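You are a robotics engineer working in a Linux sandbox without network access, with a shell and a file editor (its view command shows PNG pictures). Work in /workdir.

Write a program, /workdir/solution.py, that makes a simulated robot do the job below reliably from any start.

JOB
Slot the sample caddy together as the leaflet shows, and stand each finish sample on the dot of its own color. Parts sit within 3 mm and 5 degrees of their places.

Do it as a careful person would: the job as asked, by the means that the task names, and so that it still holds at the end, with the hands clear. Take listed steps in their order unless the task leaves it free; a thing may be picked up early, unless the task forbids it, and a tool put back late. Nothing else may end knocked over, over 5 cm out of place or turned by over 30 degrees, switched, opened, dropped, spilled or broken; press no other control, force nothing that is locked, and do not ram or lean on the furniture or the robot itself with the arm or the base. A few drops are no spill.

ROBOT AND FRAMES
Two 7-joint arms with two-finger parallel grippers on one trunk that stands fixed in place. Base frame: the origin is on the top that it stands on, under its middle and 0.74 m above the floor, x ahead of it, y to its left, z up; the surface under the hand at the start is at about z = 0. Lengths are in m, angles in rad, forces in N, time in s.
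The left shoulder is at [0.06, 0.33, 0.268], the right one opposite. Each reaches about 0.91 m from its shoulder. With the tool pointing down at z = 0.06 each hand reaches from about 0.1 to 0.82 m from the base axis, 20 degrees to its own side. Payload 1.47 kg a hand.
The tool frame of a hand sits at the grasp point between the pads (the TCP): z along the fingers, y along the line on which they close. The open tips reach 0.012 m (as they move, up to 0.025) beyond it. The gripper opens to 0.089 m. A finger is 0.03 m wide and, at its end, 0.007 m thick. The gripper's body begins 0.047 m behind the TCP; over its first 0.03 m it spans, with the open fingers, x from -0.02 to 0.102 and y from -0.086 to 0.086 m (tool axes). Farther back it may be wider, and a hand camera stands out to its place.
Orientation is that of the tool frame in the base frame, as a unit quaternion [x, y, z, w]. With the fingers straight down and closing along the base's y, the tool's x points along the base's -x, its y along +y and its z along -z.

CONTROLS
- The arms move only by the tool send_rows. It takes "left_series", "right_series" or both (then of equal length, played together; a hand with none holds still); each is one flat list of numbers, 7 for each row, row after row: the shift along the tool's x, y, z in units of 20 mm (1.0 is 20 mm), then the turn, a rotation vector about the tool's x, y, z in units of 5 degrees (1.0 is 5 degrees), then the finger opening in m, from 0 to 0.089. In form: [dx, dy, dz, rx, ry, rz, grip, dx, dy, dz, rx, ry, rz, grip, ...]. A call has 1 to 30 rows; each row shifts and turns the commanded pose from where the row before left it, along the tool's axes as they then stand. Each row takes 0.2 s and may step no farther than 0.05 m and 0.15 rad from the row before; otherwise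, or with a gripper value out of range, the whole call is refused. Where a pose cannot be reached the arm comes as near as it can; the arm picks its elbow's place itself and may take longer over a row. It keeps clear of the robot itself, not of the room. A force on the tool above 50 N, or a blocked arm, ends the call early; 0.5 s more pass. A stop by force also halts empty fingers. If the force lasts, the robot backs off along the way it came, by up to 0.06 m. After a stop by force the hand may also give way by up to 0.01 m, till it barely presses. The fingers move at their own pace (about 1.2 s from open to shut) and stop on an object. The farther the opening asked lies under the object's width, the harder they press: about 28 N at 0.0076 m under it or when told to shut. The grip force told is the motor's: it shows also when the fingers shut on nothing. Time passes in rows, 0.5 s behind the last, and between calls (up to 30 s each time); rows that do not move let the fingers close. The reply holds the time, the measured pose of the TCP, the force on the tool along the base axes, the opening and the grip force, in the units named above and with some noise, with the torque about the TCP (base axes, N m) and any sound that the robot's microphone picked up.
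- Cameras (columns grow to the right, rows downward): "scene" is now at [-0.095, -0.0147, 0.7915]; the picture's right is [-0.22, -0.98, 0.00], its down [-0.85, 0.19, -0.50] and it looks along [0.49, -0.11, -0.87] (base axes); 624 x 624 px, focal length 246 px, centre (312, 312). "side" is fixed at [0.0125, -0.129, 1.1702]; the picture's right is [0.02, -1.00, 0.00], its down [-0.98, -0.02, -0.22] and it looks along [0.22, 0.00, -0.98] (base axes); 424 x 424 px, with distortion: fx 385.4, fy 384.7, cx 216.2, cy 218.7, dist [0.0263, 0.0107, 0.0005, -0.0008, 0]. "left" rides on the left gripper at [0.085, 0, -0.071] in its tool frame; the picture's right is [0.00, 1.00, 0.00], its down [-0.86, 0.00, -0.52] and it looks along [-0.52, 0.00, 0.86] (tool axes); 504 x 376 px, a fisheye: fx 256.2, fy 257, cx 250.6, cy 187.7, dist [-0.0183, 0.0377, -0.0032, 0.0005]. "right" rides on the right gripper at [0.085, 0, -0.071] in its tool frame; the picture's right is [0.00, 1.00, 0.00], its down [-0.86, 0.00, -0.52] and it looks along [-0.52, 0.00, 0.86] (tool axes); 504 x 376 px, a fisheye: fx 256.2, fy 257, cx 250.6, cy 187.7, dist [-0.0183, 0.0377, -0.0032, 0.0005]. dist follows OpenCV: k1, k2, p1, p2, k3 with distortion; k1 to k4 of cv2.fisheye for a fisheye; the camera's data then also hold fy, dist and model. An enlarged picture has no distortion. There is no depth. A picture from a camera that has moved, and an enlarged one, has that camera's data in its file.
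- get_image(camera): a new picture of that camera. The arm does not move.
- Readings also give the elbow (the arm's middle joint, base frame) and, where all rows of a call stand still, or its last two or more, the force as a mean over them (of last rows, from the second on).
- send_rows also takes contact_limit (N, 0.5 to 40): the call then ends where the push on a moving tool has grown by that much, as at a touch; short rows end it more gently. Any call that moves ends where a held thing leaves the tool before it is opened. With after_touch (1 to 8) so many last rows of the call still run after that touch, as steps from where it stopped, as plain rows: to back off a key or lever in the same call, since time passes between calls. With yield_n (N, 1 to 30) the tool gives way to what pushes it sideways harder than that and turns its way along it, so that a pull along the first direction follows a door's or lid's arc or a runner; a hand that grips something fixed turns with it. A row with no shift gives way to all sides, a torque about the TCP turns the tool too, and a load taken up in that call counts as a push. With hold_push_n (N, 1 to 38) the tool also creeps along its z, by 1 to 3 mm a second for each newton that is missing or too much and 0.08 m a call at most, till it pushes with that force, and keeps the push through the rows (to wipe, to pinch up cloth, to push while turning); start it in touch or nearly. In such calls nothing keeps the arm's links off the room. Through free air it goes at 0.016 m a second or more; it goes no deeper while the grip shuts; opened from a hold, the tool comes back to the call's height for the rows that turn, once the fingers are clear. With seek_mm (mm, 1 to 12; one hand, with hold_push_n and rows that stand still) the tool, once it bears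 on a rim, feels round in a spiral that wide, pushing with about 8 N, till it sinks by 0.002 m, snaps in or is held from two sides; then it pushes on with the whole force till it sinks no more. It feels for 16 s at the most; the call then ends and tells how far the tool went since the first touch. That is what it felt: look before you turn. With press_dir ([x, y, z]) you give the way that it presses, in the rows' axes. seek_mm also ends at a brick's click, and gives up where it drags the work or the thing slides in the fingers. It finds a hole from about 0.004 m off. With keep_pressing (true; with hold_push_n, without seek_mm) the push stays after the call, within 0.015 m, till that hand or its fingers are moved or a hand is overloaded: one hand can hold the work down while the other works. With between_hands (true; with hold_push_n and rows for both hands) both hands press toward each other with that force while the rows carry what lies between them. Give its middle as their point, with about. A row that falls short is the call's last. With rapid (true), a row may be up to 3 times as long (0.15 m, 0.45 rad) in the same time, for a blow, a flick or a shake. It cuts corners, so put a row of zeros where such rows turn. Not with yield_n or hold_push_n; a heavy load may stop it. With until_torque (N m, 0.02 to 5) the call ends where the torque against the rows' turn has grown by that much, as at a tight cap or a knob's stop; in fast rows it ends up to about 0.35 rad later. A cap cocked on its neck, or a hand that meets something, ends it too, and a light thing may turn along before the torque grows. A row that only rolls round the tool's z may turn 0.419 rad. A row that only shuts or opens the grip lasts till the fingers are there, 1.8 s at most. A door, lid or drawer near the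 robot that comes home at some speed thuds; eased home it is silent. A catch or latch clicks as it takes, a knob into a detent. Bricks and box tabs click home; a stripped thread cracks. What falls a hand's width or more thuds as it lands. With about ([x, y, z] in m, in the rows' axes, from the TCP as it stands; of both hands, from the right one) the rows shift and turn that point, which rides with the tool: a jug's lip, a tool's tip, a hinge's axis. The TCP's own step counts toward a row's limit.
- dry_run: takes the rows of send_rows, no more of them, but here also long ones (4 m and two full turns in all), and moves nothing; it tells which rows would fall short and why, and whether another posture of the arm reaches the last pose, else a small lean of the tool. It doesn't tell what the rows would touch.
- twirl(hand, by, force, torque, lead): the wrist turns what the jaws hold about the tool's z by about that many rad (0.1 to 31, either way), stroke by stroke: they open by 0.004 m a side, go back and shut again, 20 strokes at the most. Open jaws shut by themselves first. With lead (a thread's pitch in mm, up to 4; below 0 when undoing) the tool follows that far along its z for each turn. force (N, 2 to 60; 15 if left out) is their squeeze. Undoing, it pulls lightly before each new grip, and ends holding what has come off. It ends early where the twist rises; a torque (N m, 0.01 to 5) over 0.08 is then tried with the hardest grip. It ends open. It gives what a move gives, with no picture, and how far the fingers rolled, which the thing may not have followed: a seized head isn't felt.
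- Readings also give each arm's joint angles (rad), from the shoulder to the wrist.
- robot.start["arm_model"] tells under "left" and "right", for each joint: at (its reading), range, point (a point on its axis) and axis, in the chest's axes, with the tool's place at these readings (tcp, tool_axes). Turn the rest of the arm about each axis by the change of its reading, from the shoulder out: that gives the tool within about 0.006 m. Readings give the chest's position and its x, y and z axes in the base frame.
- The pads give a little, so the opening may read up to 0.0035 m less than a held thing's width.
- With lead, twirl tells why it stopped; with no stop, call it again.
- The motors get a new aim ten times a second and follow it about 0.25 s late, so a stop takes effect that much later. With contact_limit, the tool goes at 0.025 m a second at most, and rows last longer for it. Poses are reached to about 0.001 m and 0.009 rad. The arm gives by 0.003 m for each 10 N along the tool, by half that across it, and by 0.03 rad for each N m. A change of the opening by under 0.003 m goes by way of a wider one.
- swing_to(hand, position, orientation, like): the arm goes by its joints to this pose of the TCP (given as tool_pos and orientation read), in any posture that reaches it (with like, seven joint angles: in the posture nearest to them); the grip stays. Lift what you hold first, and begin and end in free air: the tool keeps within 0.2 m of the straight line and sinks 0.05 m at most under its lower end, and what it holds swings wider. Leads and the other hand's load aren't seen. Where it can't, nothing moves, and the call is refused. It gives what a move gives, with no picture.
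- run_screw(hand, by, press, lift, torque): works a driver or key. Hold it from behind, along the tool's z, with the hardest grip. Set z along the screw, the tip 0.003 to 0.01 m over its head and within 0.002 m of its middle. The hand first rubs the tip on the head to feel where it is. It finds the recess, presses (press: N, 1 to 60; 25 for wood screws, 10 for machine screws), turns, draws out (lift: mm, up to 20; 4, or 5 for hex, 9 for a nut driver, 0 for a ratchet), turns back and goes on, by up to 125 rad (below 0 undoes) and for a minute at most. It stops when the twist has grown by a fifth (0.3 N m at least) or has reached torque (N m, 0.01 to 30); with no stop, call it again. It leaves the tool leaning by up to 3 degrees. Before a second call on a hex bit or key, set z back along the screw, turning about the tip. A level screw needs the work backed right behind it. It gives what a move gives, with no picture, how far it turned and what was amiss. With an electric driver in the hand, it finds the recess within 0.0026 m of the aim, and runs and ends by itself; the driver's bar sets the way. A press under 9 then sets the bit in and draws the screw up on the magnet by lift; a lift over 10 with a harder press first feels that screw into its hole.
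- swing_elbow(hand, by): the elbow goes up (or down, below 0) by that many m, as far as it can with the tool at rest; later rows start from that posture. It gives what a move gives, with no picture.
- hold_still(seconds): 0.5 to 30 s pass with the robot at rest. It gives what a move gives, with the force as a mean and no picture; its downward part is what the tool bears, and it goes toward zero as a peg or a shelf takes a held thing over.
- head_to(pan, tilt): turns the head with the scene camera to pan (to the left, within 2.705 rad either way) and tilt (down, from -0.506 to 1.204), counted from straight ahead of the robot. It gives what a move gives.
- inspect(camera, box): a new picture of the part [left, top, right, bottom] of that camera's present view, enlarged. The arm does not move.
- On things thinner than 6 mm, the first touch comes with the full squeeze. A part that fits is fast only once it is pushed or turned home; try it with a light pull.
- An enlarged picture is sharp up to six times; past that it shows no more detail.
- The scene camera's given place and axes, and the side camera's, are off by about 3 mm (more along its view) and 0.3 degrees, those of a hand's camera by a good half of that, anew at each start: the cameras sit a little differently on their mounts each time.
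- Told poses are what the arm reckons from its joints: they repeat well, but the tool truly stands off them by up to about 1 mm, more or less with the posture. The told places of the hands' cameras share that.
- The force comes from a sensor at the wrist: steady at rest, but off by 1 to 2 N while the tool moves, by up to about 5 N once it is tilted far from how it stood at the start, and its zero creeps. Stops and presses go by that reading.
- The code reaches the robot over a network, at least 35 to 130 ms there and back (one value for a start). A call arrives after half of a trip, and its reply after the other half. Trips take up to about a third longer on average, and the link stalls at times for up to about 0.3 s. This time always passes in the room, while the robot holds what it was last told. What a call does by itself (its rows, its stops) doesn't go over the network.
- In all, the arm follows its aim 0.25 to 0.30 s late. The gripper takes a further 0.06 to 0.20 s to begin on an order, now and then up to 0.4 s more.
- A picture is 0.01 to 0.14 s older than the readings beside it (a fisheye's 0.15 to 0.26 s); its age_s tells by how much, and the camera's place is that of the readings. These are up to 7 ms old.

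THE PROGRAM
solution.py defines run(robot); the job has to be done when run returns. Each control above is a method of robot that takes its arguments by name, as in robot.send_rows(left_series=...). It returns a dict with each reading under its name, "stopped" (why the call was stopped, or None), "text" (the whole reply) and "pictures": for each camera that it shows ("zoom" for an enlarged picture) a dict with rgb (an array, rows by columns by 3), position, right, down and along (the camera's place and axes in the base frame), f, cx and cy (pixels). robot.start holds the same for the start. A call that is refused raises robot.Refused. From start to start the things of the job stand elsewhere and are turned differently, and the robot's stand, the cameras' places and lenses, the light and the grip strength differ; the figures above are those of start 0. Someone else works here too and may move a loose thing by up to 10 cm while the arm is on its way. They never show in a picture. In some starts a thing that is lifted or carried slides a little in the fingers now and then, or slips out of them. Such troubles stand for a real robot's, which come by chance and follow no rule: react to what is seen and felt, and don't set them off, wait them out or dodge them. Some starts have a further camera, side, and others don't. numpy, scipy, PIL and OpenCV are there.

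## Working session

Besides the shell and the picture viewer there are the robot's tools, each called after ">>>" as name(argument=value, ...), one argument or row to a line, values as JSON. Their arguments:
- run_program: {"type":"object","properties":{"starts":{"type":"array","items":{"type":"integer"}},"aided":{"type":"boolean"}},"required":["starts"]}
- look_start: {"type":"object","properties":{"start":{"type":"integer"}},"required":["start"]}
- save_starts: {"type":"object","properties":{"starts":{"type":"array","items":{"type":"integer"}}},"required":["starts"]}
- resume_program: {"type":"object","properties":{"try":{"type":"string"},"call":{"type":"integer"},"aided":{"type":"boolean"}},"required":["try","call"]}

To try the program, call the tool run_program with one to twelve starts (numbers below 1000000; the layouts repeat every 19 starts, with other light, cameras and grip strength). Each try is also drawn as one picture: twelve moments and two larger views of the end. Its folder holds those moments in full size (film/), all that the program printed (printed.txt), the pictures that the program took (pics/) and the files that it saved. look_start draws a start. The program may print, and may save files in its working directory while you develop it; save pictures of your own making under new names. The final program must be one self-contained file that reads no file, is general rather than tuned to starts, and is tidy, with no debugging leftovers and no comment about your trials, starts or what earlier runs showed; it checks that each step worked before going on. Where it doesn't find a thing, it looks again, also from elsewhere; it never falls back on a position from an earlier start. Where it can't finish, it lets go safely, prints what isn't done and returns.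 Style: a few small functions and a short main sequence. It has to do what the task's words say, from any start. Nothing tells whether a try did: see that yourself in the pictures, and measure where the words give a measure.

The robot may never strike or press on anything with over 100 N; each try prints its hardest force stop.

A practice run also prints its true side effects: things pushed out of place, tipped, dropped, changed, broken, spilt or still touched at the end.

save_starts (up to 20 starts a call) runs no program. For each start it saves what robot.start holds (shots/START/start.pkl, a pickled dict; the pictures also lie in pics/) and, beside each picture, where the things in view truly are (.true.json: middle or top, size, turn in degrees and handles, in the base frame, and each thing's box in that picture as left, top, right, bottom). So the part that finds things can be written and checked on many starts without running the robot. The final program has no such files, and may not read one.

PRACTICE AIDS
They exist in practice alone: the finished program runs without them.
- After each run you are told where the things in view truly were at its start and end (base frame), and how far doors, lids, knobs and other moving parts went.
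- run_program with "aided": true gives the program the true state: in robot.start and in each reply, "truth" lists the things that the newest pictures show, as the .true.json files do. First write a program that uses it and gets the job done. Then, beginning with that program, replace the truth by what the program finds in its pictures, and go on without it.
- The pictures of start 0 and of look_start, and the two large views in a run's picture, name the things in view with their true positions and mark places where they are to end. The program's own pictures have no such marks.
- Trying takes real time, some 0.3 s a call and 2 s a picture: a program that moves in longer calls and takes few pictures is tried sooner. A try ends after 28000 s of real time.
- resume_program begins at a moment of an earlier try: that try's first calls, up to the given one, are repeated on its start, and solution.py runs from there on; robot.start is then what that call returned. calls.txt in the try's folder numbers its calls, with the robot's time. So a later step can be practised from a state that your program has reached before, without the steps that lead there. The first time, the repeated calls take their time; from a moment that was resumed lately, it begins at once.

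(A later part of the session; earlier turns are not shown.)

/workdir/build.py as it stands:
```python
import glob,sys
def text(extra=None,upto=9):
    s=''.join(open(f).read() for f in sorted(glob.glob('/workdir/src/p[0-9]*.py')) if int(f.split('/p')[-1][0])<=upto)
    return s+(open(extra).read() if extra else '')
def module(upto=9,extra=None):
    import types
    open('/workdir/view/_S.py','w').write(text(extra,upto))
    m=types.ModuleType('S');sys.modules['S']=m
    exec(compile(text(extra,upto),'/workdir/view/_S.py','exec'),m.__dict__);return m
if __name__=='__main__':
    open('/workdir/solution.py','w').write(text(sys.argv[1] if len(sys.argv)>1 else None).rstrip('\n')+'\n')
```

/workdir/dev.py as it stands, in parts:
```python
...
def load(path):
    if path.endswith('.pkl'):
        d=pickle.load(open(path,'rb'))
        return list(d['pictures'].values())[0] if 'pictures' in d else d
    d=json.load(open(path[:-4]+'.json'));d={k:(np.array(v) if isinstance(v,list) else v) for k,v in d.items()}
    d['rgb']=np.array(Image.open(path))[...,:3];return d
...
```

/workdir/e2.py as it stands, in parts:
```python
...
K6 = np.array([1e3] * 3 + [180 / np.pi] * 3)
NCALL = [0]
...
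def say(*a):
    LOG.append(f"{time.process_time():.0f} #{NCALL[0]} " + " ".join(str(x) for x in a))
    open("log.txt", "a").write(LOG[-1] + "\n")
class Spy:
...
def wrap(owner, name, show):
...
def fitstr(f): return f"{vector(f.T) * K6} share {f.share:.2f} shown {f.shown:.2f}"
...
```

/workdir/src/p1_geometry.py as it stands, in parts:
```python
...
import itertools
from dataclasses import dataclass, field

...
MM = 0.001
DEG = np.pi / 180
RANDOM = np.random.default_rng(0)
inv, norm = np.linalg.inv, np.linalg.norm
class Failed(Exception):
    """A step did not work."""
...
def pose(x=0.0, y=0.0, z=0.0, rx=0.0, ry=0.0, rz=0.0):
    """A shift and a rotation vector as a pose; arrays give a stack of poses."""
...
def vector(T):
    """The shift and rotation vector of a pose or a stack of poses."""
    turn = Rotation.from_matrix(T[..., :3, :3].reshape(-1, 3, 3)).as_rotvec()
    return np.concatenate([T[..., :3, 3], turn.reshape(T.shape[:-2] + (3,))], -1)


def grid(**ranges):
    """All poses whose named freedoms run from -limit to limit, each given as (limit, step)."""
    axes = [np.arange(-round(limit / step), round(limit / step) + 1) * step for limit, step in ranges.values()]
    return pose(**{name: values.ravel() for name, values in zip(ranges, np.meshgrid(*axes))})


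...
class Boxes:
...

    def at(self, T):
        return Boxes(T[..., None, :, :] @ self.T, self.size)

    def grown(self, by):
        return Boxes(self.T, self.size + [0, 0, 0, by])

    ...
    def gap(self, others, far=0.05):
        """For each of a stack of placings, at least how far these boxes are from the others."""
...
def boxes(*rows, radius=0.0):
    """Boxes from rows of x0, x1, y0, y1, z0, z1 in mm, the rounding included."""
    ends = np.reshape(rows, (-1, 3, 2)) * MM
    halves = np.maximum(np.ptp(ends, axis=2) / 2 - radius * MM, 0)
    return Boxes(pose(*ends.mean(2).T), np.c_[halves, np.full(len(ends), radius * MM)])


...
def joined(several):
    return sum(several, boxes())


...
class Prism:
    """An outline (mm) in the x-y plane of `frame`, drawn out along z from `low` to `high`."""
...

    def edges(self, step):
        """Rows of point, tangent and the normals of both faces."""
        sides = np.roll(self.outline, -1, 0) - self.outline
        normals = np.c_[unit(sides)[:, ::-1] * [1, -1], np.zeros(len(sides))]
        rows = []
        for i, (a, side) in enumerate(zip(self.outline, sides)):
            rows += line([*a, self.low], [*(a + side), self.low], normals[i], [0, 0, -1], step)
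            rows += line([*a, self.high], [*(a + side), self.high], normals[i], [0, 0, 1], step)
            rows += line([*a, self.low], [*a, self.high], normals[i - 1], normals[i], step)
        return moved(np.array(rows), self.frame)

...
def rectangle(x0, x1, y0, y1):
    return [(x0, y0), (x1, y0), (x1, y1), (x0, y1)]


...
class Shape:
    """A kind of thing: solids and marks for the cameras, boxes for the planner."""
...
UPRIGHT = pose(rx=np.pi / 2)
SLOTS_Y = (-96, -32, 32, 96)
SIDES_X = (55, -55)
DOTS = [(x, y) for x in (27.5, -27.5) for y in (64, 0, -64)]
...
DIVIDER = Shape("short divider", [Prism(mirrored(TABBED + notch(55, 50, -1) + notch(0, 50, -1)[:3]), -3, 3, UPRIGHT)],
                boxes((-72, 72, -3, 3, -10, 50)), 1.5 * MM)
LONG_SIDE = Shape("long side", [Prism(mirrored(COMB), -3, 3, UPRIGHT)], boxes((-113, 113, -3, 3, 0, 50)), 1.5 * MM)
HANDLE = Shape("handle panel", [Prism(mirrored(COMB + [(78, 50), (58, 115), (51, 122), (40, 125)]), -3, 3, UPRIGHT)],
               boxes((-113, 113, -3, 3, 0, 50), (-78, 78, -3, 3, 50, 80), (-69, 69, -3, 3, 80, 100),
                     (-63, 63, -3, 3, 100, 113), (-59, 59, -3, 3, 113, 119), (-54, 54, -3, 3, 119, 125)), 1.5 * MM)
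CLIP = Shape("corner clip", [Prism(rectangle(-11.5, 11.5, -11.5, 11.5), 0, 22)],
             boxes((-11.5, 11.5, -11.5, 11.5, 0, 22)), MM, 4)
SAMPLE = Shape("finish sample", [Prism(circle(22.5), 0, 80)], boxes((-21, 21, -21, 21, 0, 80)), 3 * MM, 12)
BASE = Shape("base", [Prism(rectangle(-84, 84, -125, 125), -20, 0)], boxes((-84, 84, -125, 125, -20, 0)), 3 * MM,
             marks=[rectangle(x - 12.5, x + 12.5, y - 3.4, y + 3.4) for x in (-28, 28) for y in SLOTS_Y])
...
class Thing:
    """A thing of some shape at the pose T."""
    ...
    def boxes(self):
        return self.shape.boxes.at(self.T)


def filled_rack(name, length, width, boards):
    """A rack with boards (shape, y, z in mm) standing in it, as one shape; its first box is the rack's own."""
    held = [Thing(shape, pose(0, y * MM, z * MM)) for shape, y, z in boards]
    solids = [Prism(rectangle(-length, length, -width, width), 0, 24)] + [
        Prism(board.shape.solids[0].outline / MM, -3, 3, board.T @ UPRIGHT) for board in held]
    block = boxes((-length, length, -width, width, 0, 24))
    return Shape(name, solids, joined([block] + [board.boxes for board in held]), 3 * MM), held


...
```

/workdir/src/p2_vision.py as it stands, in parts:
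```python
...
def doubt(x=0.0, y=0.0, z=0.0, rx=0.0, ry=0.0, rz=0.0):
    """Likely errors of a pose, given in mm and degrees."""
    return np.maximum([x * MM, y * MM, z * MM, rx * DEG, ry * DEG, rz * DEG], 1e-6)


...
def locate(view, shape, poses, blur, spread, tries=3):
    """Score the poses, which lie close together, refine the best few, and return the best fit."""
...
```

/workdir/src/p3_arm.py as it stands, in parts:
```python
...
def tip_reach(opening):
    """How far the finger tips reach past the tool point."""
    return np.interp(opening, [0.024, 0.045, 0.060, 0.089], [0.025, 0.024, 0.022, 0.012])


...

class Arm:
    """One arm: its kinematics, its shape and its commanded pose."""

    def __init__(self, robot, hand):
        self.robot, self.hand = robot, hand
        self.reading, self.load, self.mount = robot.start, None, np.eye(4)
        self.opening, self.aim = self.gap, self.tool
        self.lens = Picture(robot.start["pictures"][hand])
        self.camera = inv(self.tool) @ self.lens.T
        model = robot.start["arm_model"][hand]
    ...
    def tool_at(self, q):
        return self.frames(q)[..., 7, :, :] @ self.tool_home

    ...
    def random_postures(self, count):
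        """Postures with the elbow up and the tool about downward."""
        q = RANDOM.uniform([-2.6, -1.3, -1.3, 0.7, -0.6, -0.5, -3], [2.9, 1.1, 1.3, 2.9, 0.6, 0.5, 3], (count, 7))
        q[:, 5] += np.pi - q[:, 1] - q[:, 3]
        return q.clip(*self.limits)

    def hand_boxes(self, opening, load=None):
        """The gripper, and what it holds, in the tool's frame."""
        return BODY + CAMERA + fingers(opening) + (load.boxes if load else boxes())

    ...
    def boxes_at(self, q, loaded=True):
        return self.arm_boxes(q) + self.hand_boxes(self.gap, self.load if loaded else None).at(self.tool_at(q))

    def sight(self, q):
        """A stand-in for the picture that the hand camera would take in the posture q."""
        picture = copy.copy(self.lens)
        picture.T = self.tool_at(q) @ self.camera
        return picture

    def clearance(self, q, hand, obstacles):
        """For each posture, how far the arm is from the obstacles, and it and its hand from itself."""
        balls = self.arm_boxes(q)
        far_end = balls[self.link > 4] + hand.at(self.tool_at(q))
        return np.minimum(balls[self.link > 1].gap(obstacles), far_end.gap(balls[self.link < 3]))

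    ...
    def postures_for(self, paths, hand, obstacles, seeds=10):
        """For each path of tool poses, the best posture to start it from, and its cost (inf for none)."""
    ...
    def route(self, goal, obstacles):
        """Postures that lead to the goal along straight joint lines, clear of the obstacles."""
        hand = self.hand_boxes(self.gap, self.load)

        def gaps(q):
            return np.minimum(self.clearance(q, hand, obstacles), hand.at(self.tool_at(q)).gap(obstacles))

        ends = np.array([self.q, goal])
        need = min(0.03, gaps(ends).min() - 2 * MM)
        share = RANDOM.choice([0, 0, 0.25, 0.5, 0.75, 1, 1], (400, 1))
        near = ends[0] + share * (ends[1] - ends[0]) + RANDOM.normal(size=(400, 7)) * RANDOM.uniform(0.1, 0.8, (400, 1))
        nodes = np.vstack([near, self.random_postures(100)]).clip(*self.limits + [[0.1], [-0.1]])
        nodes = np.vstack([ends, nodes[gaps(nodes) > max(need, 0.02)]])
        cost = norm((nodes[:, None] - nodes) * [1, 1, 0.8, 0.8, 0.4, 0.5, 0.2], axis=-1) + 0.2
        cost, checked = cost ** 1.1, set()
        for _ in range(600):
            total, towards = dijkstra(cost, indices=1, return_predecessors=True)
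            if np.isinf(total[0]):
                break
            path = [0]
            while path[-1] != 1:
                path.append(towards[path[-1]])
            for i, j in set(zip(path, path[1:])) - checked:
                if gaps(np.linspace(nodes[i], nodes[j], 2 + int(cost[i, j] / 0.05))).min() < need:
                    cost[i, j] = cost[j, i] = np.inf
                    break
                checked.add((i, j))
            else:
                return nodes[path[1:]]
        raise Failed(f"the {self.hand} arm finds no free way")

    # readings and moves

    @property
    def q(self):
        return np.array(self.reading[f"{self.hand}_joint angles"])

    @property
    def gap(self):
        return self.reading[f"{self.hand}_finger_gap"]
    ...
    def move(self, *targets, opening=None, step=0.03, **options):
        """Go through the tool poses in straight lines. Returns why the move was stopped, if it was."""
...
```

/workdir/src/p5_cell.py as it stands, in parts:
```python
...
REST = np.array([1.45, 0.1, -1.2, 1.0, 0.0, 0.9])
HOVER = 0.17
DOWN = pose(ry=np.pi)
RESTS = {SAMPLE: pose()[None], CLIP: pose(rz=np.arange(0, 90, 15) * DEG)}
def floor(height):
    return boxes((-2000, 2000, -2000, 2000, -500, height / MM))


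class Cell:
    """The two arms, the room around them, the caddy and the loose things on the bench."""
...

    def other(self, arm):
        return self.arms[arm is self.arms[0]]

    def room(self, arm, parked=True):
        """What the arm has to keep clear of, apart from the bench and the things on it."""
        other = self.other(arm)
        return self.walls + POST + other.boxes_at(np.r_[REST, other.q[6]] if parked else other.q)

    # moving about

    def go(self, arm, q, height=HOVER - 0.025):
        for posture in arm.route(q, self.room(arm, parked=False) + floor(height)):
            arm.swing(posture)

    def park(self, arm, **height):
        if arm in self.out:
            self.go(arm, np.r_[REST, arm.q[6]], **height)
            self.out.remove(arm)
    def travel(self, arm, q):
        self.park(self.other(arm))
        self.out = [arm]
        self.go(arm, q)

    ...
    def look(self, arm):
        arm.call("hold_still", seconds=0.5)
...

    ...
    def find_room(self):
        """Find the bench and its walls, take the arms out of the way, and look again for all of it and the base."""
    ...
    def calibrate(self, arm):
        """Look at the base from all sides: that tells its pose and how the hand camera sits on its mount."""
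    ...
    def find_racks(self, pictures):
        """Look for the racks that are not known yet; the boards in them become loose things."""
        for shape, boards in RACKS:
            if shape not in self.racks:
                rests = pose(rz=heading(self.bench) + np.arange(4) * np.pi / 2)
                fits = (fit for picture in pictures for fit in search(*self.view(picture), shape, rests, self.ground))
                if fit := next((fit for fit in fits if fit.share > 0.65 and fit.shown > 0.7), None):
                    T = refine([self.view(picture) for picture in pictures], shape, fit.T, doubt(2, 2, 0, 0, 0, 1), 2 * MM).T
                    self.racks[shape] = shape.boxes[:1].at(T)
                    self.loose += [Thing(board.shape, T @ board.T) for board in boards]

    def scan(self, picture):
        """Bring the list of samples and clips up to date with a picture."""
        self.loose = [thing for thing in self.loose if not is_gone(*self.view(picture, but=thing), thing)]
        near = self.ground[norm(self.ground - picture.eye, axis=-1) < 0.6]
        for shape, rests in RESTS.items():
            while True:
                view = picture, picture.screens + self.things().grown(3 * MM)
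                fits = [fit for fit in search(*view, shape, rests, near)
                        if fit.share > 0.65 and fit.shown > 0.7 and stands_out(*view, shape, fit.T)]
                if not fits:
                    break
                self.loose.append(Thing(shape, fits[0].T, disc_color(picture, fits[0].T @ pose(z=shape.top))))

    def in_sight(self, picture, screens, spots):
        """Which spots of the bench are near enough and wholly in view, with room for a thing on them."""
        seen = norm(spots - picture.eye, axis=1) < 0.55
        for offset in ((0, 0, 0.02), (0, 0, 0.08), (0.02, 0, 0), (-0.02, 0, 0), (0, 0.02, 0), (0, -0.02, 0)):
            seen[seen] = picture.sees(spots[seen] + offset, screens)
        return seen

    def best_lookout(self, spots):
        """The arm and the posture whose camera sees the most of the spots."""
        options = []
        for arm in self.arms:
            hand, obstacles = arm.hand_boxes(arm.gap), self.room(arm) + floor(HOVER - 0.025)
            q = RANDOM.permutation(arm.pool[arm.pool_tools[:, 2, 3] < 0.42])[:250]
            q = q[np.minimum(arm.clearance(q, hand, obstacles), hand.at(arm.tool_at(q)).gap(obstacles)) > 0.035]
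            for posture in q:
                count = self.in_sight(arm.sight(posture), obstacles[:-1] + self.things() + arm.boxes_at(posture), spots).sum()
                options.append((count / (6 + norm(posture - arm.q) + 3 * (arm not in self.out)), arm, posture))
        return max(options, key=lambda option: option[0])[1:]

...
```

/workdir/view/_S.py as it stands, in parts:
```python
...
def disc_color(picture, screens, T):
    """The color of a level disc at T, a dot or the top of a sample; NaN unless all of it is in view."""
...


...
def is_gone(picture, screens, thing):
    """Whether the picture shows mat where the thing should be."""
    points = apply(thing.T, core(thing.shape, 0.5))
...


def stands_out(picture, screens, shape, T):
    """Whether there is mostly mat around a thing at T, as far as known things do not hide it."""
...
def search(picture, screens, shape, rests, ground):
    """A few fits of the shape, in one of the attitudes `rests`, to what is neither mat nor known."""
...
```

```bash
cd /workdir && python3 - <<'E'
p='/workdir/src/p3_arm.py';s=open(p).read()
old=s[s.index("        ends = np.array([self.q, goal])"):s.index("    # readings and moves")]
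s=s.replace(old,'''        ends = np.array([self.q, goal])
        need = min(0.03, gaps(ends).min() - 2 * MM)
        for spread in (0.8, 1.2, 0.5):
            near = ends[0] + RANDOM.choice([0, 0, 0.25, 0.5, 0.75, 1, 1], (400, 1)) * (ends[1] - ends[0])
            near += RANDOM.normal(size=(400, 7)) * RANDOM.uniform(0.1, spread, (400, 1))
            nodes = np.vstack([near, self.random_postures(100)]).clip(*self.limits + [[0.1], [-0.1]])
            nodes = np.vstack([ends, nodes[gaps(nodes) > max(need, 0.02)]])
            if path := shortest_path(nodes, lambda q: gaps(q).min() >= need):
                return nodes[path]
        raise Failed(f"the {self.hand} arm finds no free way")

''')
s=s.replace('''class Arm:
''','''def shortest_path(postures, is_free):
    """The postures, by number, that lead from the first to the second along free joint lines."""
    cost = (norm((postures[:, None] - postures) * [1, 1, 0.8, 0.8, 0.4, 0.5, 0.2], axis=-1) + 0.2) ** 1.1
    checked = set()
    for _ in range(500):
        total, towards = dijkstra(cost, indices=1, return_predecessors=True)
        if np.isinf(total[0]):
            break
        path = [0]
        while path[-1] != 1:
            path.append(towards[path[-1]])
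        for i, j in set(zip(path, path[1:])) - checked:
            if not is_free(np.linspace(postures[i], postures[j], 2 + int(cost[i, j] / 0.05))):
                cost[i, j] = cost[j, i] = np.inf
                break
            checked.add((i, j))
        else:
            return path[1:]
    return []


class Arm:
''')
open(p,'w').write(s)
p='/workdir/src/p5_cell.py';s=open(p).read()
s=s.replace("fit.share > 0.65 and fit.shown > 0.7), None)","fit.share > 0.68 and fit.shown > 0.7), None)")
old=s[s.index("    def scan(self"):s.index("    def in_sight(")]
s=s.replace(old,'''    def scan(self, picture):
        """Bring the list of samples and clips up to date with a picture."""
        self.loose = [thing for thing in self.loose if not is_gone(*self.view(picture, but=thing), thing)]
        near = self.ground[norm(self.ground - picture.eye, axis=-1) < 0.6]
        for shape, rests in RESTS.items():
            while self.count(shape) < 12:
                view = picture, picture.screens + self.things().grown(3 * MM)
                found = [Thing(shape, fit.T, disc_color(*view, fit.T @ pose(z=shape.top)))
                         for fit in search(*view, shape, rests, near)
                         if fit.share > 0.7 and fit.shown > 0.7 and stands_out(*view, shape, fit.T)]
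                found = [thing for thing in found if np.isfinite(thing.color).all()]
                if not found:
                    break
                self.loose.append(found[0])

''')
s=s.replace('''    def other(self, arm):''','''    def count(self, shape):
        return sum(thing.shape is shape for thing in self.loose)

    def other(self, arm):''')
old=s[s.index("    def best_lookout(self"):]
s=s.replace(old,'''    def lookouts(self, spots):
        """Arms and postures to look from, first those whose camera sees the most of the spots."""
        options = []
        for arm in self.arms:
            hand, obstacles = arm.hand_boxes(arm.gap), self.room(arm) + floor(TRAVEL)
            q = RANDOM.permutation(arm.pool[arm.pool_tools[:, 2, 3] < 0.42])[:250]
            q = q[np.minimum(arm.clearance(q, hand, obstacles), hand.at(arm.tool_at(q)).gap(obstacles)) > 0.04]
            for posture in q:
                count = self.in_sight(arm.sight(posture), obstacles[:-1] + self.things() + arm.boxes_at(posture), spots).sum()
                options.append((count / (6 + norm(posture - arm.q) + 3 * (arm not in self.out)), arm, posture))
        return [option[1:] for option in sorted(options, key=lambda option: -option[0])]

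    def look_at(self, spots):
        for arm, posture in self.lookouts(spots)[:6]:
            with suppress(Failed):
                self.travel(arm, posture)
                return self.look(arm)
        raise Failed("no arm gets to where it could look")

    def survey(self, done, pictures=()):
        """Look over the bench from one place after another until `done` is true."""
        spots = self.ground[7:-7:5, 7:-7:5].reshape(-1, 3)
        pictures, unseen = list(pictures), spots
        for _ in range(30):
            if done():
                return
            picture = pictures.pop() if pictures else self.look_at(unseen)
            self.find_racks([picture])
            self.scan(picture)
            seen = self.in_sight(*self.view(picture), unseen)
            unseen = unseen[~seen] if pictures or 0 < seen.mean() < 1 else spots
        raise Failed("not all parts are found")
''').replace("HOVER = 0.17\n","HOVER, TRAVEL = 0.17, 0.145\n").replace("height=HOVER - 0.025","height=TRAVEL")
open(p,'w').write(s)
p='/workdir/src/p1_geometry.py';s=open(p).read()
s=s.replace("from dataclasses","from contextlib import suppress\nfrom dataclasses")
open(p,'w').write(s)
E
cat > src/p6_work.py <<'E'


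# ---------------------------------------------------------------- taking and placing

class Handling:
    """How a kind of part is handled: its width, the opening to take it with, the height above its seat at which
    it can first touch (all mm), and its grips, best first, as the finger tips' x and z (mm) and the lean (degrees)."""

    def __init__(self, width, opening, entry, grips):
        self.width, self.opening, self.entry = width * MM, opening * MM, entry * MM
        x, z, lean = np.transpose(grips)
        self.grips = pose(x * MM, 0, z * MM, ry=lean * DEG) @ DOWN @ pose(z=-tip_reach(self.width))
        self.release = self.width + 7 * MM


LEANS = (0, 15, -15, 30, -30, 45, -45)
HANDLING = {
    DIVIDER: Handling(6, 24, 10, [(0, 20, 0), (0, 22, -15), (0, 22, 15)]),
    LONG_SIDE: Handling(6, 24, 50, [(-64, 22, 0), (-68, 26, -22), (-68, 26, -30)]),
    HANDLE: Handling(6, 24, 50, [(-25, 95, 0), (-10, 97, -15)]),
    CLIP: Handling(23, 45, 12, [(0, 14, lean) for lean in LEANS]),
    SAMPLE: Handling(45, 65, 60, [(0, 63, lean) for lean in LEANS])}


def backed_off(thing, poses, grip, distance):
    """The tool poses that far back on the way to a grip: along the tool for a thing on the mat, else straight up."""
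    tools = poses @ grip
    way = np.where(poses[..., 2:3, 3] < 3 * MM, -tools[..., :3, 2] / -tools[..., 2:3, 2], [0, 0, 1])
    return pose(*np.moveaxis(way * np.asarray(distance)[..., None], -1, 0)) @ tools


def ways_in(cell, arm, thing, poses, grip, opening):
    """For a thing at each of the poses, the tool's way from hovering height to the grip, and the room left on it."""
    hand = arm.hand_boxes(opening)
    rise = HOVER - np.minimum(thing.shape.boxes.at(poses).lowest(), hand.at(poses @ grip).lowest())
    paths = backed_off(thing, poses[:, None], grip, rise[:, None] * np.linspace(1, 0, 9))
    gaps = hand.at(paths.reshape(-1, 4, 4)).gap(cell.obstacles(arm, but=thing))
    return paths, gaps.reshape(len(paths), -1).min(1)


def best_way(cell, arm, thing, poses, grip, opening):
    """The cost of the best of those ways, the pose that it leads to, and the posture to start it from."""
    paths, gaps = ways_in(cell, arm, thing, poses, grip, opening)
    free = np.flatnonzero(gaps > 0.5 * MM)
    if not len(free):
        return np.inf, None, None
    q, cost = arm.postures_for(paths[free], arm.hand_boxes(opening), cell.obstacles(arm, but=thing))
    cost += 0.01 / gaps[free]
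    return cost.min(), poses[free[cost.argmin()]], q[cost.argmin()]


def plan(cell, thing, goals):
    """The arm, grip, pose and posture with which a thing is best taken so that it can be put at one of the goals."""
    how, options = HANDLING[thing.shape], []
    for rank, grip in enumerate(how.grips):
        for arm in cell.arms:
            cost, T, posture = best_way(cell, arm, thing, thing.T @ thing.shape.turns, grip, how.opening)
            if np.isfinite(cost):
                cost += best_way(cell, arm, thing, goals, grip, how.release)[0] + 2 * rank + (arm not in cell.out)
                options.append((cost, arm, grip, T, posture))
        if any(option[0] < 2 * rank + 14 for option in options):
            break
    options = [option for option in options if np.isfinite(option[0])]
    if not options:
        raise Failed(f"no grip serves for the {thing.shape.name}")
    return min(options, key=lambda option: option[0])[1:]


def measure(cell, picture, thing, span):
    """Fit a thing that should stand within `span` of where it was last seen."""
    turn = 12 * DEG * (thing.shape is CLIP)
    poses = thing.T @ grid(x=(span, 2 * MM), y=(span, 2 * MM), rz=(turn, 6 * DEG))
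    fit = locate(cell.view(picture, but=thing), thing.shape, poses, 1.5 * MM, doubt(3, 3, 0.3, 0.2, 0.2, 5))
    if fit.score < 0.6:
        cell.loose.remove(thing)
        raise Failed(f"the {thing.shape.name} is not where it was")
    thing.T = fit.T


def feel(arm, *targets):
    """Go gently through free air."""
    if stopped := arm.move(*targets, contact_limit=6):
        raise Failed(f"the {arm.hand} hand met something: {stopped}")


def rise(arm, thing, grip):
    """Draw the hand back to hovering height, the way it came."""
    lowest = min(arm.hand_boxes(arm.gap).at(arm.aim).lowest(), thing.boxes.lowest())
    arm.move(backed_off(thing, arm.aim @ inv(grip), grip, HOVER - lowest))


def take(cell, thing, goals):
    """Take a thing and lift it; returns the arm that holds it."""
    how = HANDLING[thing.shape]
    arm, grip, thing.T, posture = plan(cell, thing, goals)
    cell.travel(arm, posture)
    arm.move(opening=how.opening)
    picture = cell.look(arm)
    measure(cell, picture, thing, 0.01)
    cell.scan(picture)
    if ways_in(cell, arm, thing, thing.T[None], grip, how.opening)[1] < 0:
        raise Failed(f"something is in the way of the {thing.shape.name}")
    feel(arm, backed_off(thing, thing.T, grip, 0.045))
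    measure(cell, cell.look(arm), thing, 0.004)
    feel(arm, backed_off(thing, thing.T, grip, 0.04), thing.T @ grip)
    arm.move(opening=0)
    if abs(arm.gap - how.width) > 3 * MM:
        raise Failed(f"the fingers did not close on the {thing.shape.name}")
    arm.load = Thing(thing.shape, inv(arm.tool) @ thing.T)
    rise(arm, thing, grip)
    return arm


def line_up(cell, arm, thing, seat):
    """Measure the held thing and the caddy in one picture; returns the aim that brings the thing to its seat."""
    picture = cell.look(arm)
    if abs(arm.gap - HANDLING[thing.shape].width) > 3 * MM:
        raise Failed(f"the {thing.shape.name} has left the fingers")
    tool = picture.T @ inv(arm.camera @ arm.mount)
    held = refine([(picture, picture.screens)], thing.shape, tool @ arm.load.T, doubt(2, 0.5, 1, 0.4, 2, 0.4), 2 * MM)
    thing.T, arm.load.T = held.T, inv(tool) @ held.T
    caddy = refine([(picture, picture.screens + joined(thing.boxes for thing in cell.loose))], cell.built(), cell.caddy[0].T,
                   doubt(1, 1, 1, 0.2, 0.2, 0.3), 2 * MM)
    if min(held.share, caddy.share) < 0.5:
        raise Failed(f"the {thing.shape.name} and its place are not seen well")
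    return caddy.T @ seat @ inv(held.T) @ arm.aim


def insert(cell, arm, thing, goals):
    """Carry the held thing over its place, line it up, push it home and let go."""
    how, grip = HANDLING[thing.shape], inv(arm.load.T)
    cost, goal, posture = best_way(cell, arm, thing, goals, grip, how.release)
    if np.isinf(cost):
        raise Failed(f"the {thing.shape.name} cannot be brought to its place")
    cell.travel(arm, posture)
    seat = inv(cell.caddy[0].T) @ goal
    for height in (0.015, 0.004):
        feel(arm, pose(z=how.entry + height) @ line_up(cell, arm, thing, seat))
    home = line_up(cell, arm, thing, seat)
    arm.move(pose(z=how.entry + 0.002) @ home, pose(z=-0.004) @ home, contact_limit=8)
    if arm.tool[2, 3] - home[2, 3] > 2.5 * MM:
        arm.move(hold_push_n=10, seek_mm=3, press_dir=(-arm.aim[2, :3]).tolist())
        arm.move(pose(z=home[2, 3] - arm.aim[2, 3] - 0.004) @ arm.aim, contact_limit=8)
    line_up(cell, arm, thing, seat)
    arm.move(opening=how.release)
    arm.load = None
    rise(arm, thing, grip)
    return goal
E
python3 - <<'E'
p='/workdir/src/p5_cell.py';s=open(p).read()
s=s.replace('''    # moving about
''','''    def obstacles(self, arm, but):
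        return self.room(arm).grown(8 * MM) + floor(0) + self.things(but)

    def built(self):
        """The base and the boards that are in it, as one shape."""
        into = inv(self.caddy[0].T)
        solids = [solid.at(into @ thing.T) for thing in self.caddy for solid in thing.shape.solids]
        return Shape("caddy", solids, boxes(), 3 * MM, marks=BASE.marks)

    # moving about
''')
open(p,'w').write(s)
p='/workdir/src/p1_geometry.py';s=open(p).read()
s=s.replace('''    def edges(self, step):''','''    def at(self, T):
        return Prism(self.outline / MM, self.low / MM, self.high / MM, T @ self.frame)

    def edges(self, step):''').replace('''    solids = [Prism(rectangle(-length, length, -width, width), 0, 24)] + [
        Prism(board.shape.solids[0].outline / MM, -3, 3, board.T @ UPRIGHT) for board in held]
''','''    solids = [Prism(rectangle(-length, length, -width, width), 0, 24)] + [board.shape.solids[0].at(board.T) for board in held]
''')
open(p,'w').write(s)
p='/workdir/log.py';s=open(p).read()
s+='''wrap(globals(), "plan", lambda o, c, t, g: f"{t.shape.name} at {(vector(t.T) * K6)[[0, 1, 2, 5]]} arm {o[0].hand} grip {vector(o[1] @ inv(DOWN)) * K6} q {o[3]}")
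_refine = refine
def refine(views, shape, T, *a):
    f = _refine(views, shape, T, *a)
    import sys
    if sys._getframe(1).f_code.co_name not in ("search", "locate"): say("  refine", shape.name, fitstr(f), "moved", vector(inv(T) @ f.T) * K6)
    return f
wrap(globals(), "locate", lambda f, v, shape, poses, *a: f"{shape.name} {fitstr(f)} moved {vector(inv(poses[len(poses) // 2]) @ f.T) * K6}")
wrap(globals(), "line_up", lambda T, c, arm, t, seat: f"to go {(T[:3, 3] - arm.aim[:3, 3]) * 1e3} turn {vector(inv(arm.aim) @ T)[3:] * 57.3} lag {vector(inv(arm.aim) @ arm.tool) * K6}")
'''
open(p,'w').write(s)
E
cat log.py > e2.py; cat >> e2.py <<'E'
def run(robot):
    cell = Cell(Spy(robot))
    cell.find_room()
    pictures = [p for arm in cell.arms for p in cell.calibrate(arm)]
    cell.find_racks(pictures)
    base = cell.caddy[0]
    dots = [np.nanmedian([disc_color(*cell.view(p, base), base.T @ pose(x * MM, y * MM)) for p in pictures], 0) for x, y in DOTS]
    cell.survey(lambda: len(cell.racks) == 2 and cell.count(SAMPLE) >= 6 and cell.count(CLIP) >= 4, pictures)
    for t in cell.loose: say(t.shape.name, (vector(t.T) * K6)[[0, 1, 5]], t.color)
    places = ([(DIVIDER, pose(0, y * MM)) for y in SLOTS_Y] + [(LONG_SIDE, pose(x * MM, rz=np.pi / 2)) for x in SIDES_X] + [(HANDLE, pose(rz=np.pi / 2))]
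              + [(CLIP, pose(x * MM, y * MM, 38 * MM)) for x in SIDES_X for y in (96, -96)] + [(SAMPLE, pose(x * MM, y * MM)) for x, y in DOTS])
    for k, (shape, T) in enumerate(places):
        say("=====", k, shape.name)
        things = [t for t in cell.loose if t.shape is shape]
        if shape is SAMPLE:
            i, j = linear_sum_assignment(norm(np.array(dots[k - 11:])[:, None] - [t.color for t in things], axis=-1))
            things = [things[j[0]]]
        thing, goals = things[0], base.T @ T @ shape.turns
        try:
            arm = take(cell, thing, goals)
            goal = insert(cell, arm, thing, goals)
        except Failed as e:
            print("FAILED", k, e); break
        f = refine([cell.view(cell.look(arm), thing)], shape, goal, doubt(2, 2, 2, 2, 2, 2), 0.003)
        thing.T = goal; cell.loose.remove(thing); cell.caddy.append(thing)
    print("calls", NCALL, "cpu", time.process_time())
E
python3 build.py e2.py && python3 -c "import solution"
```

```text
(no output)
```

>>> run_program(
  starts=[12],
  aided=true,
)

```text
start 12: the program ran to its end; ended at 239 s after 142 calls; force stops 0; side effects: caddy divider3 is still touched; picture: runs/012_start12/film.png
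truly, at the start (base frame, m): short divider middle [0.372, 0.198, 0.036], turned -6.0 degrees; short divider middle [0.376, 0.237, 0.036], turned -6.0 degrees; short divider middle [0.38, 0.277, 0.036], turned -6.0 degrees; short divider middle [0.384, 0.317, 0.036], turned -6.0 degrees; long side middle [0.333, -0.175, 0.031], turned -6.0 degrees; long side middle [0.328, -0.22, 0.031], turned -6.0 degrees; handle panel middle [0.323, -0.265, 0.069], turned -6.0 degrees; corner clip middle [0.061, -0.219, 0.011], turned 23.0 degrees; corner clip middle [0.26, -0.446, 0.011], turned 177.0 degrees; corner clip middle [0.172, -0.089, 0.011], turned -27.0 degrees; corner clip middle [0.073, -0.166, 0.011], turned -159.0 degrees; white finish sample middle [0.306, -0.39, 0.04], turned 96.0 degrees; yellow finish sample middle [0.467, 0.376, 0.04], turned -146.0 degrees; red finish sample middle [0.495, -0.052, 0.04], turned 59.0 degrees; grey finish sample middle [0.164, 0.306, 0.04], turned 17.0 degrees; brown finish sample middle [0.554, 0.25, 0.04], turned 76.0 degrees
truly, at the end (base frame, m): short divider middle [0.343, -0.082, 0.04], turned -6.0 degrees; short divider middle [0.349, -0.018, 0.04], turned -6.0 degrees; short divider middle [0.356, 0.046, 0.04], turned -6.0 degrees; short divider middle [0.365, 0.109, 0.05], turned -6.0 degrees; long side middle [0.333, -0.175, 0.031], turned -6.0 degrees; long side middle [0.328, -0.22, 0.031], turned -6.0 degrees; handle panel middle [0.323, -0.265, 0.069], turned -6.0 degrees; corner clip middle [0.061, -0.219, 0.011], turned 23.0 degrees; corner clip middle [0.26, -0.446, 0.011], turned 177.0 degrees; corner clip middle [0.172, -0.089, 0.011], turned -27.0 degrees; corner clip middle [0.073, -0.166,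 0.011], turned -159.0 degrees; white finish sample middle [0.306, -0.39, 0.04], turned 96.0 degrees; yellow finish sample middle [0.467, 0.376, 0.04], turned -146.0 degrees; red finish sample middle [0.495, -0.052, 0.04], turned 59.0 degrees; grey finish sample middle [0.164, 0.306, 0.04], turned 17.0 degrees; brown finish sample middle [0.554, 0.25, 0.04], turned 76.0 degrees
FAILED 3 the left hand met something: stopped in row 1 (left hand): the force on the tool changed by as much as was asked; the commanded pose now lies on the row's line, as far along as the tool got
calls [142] cpu 30.144539872
```

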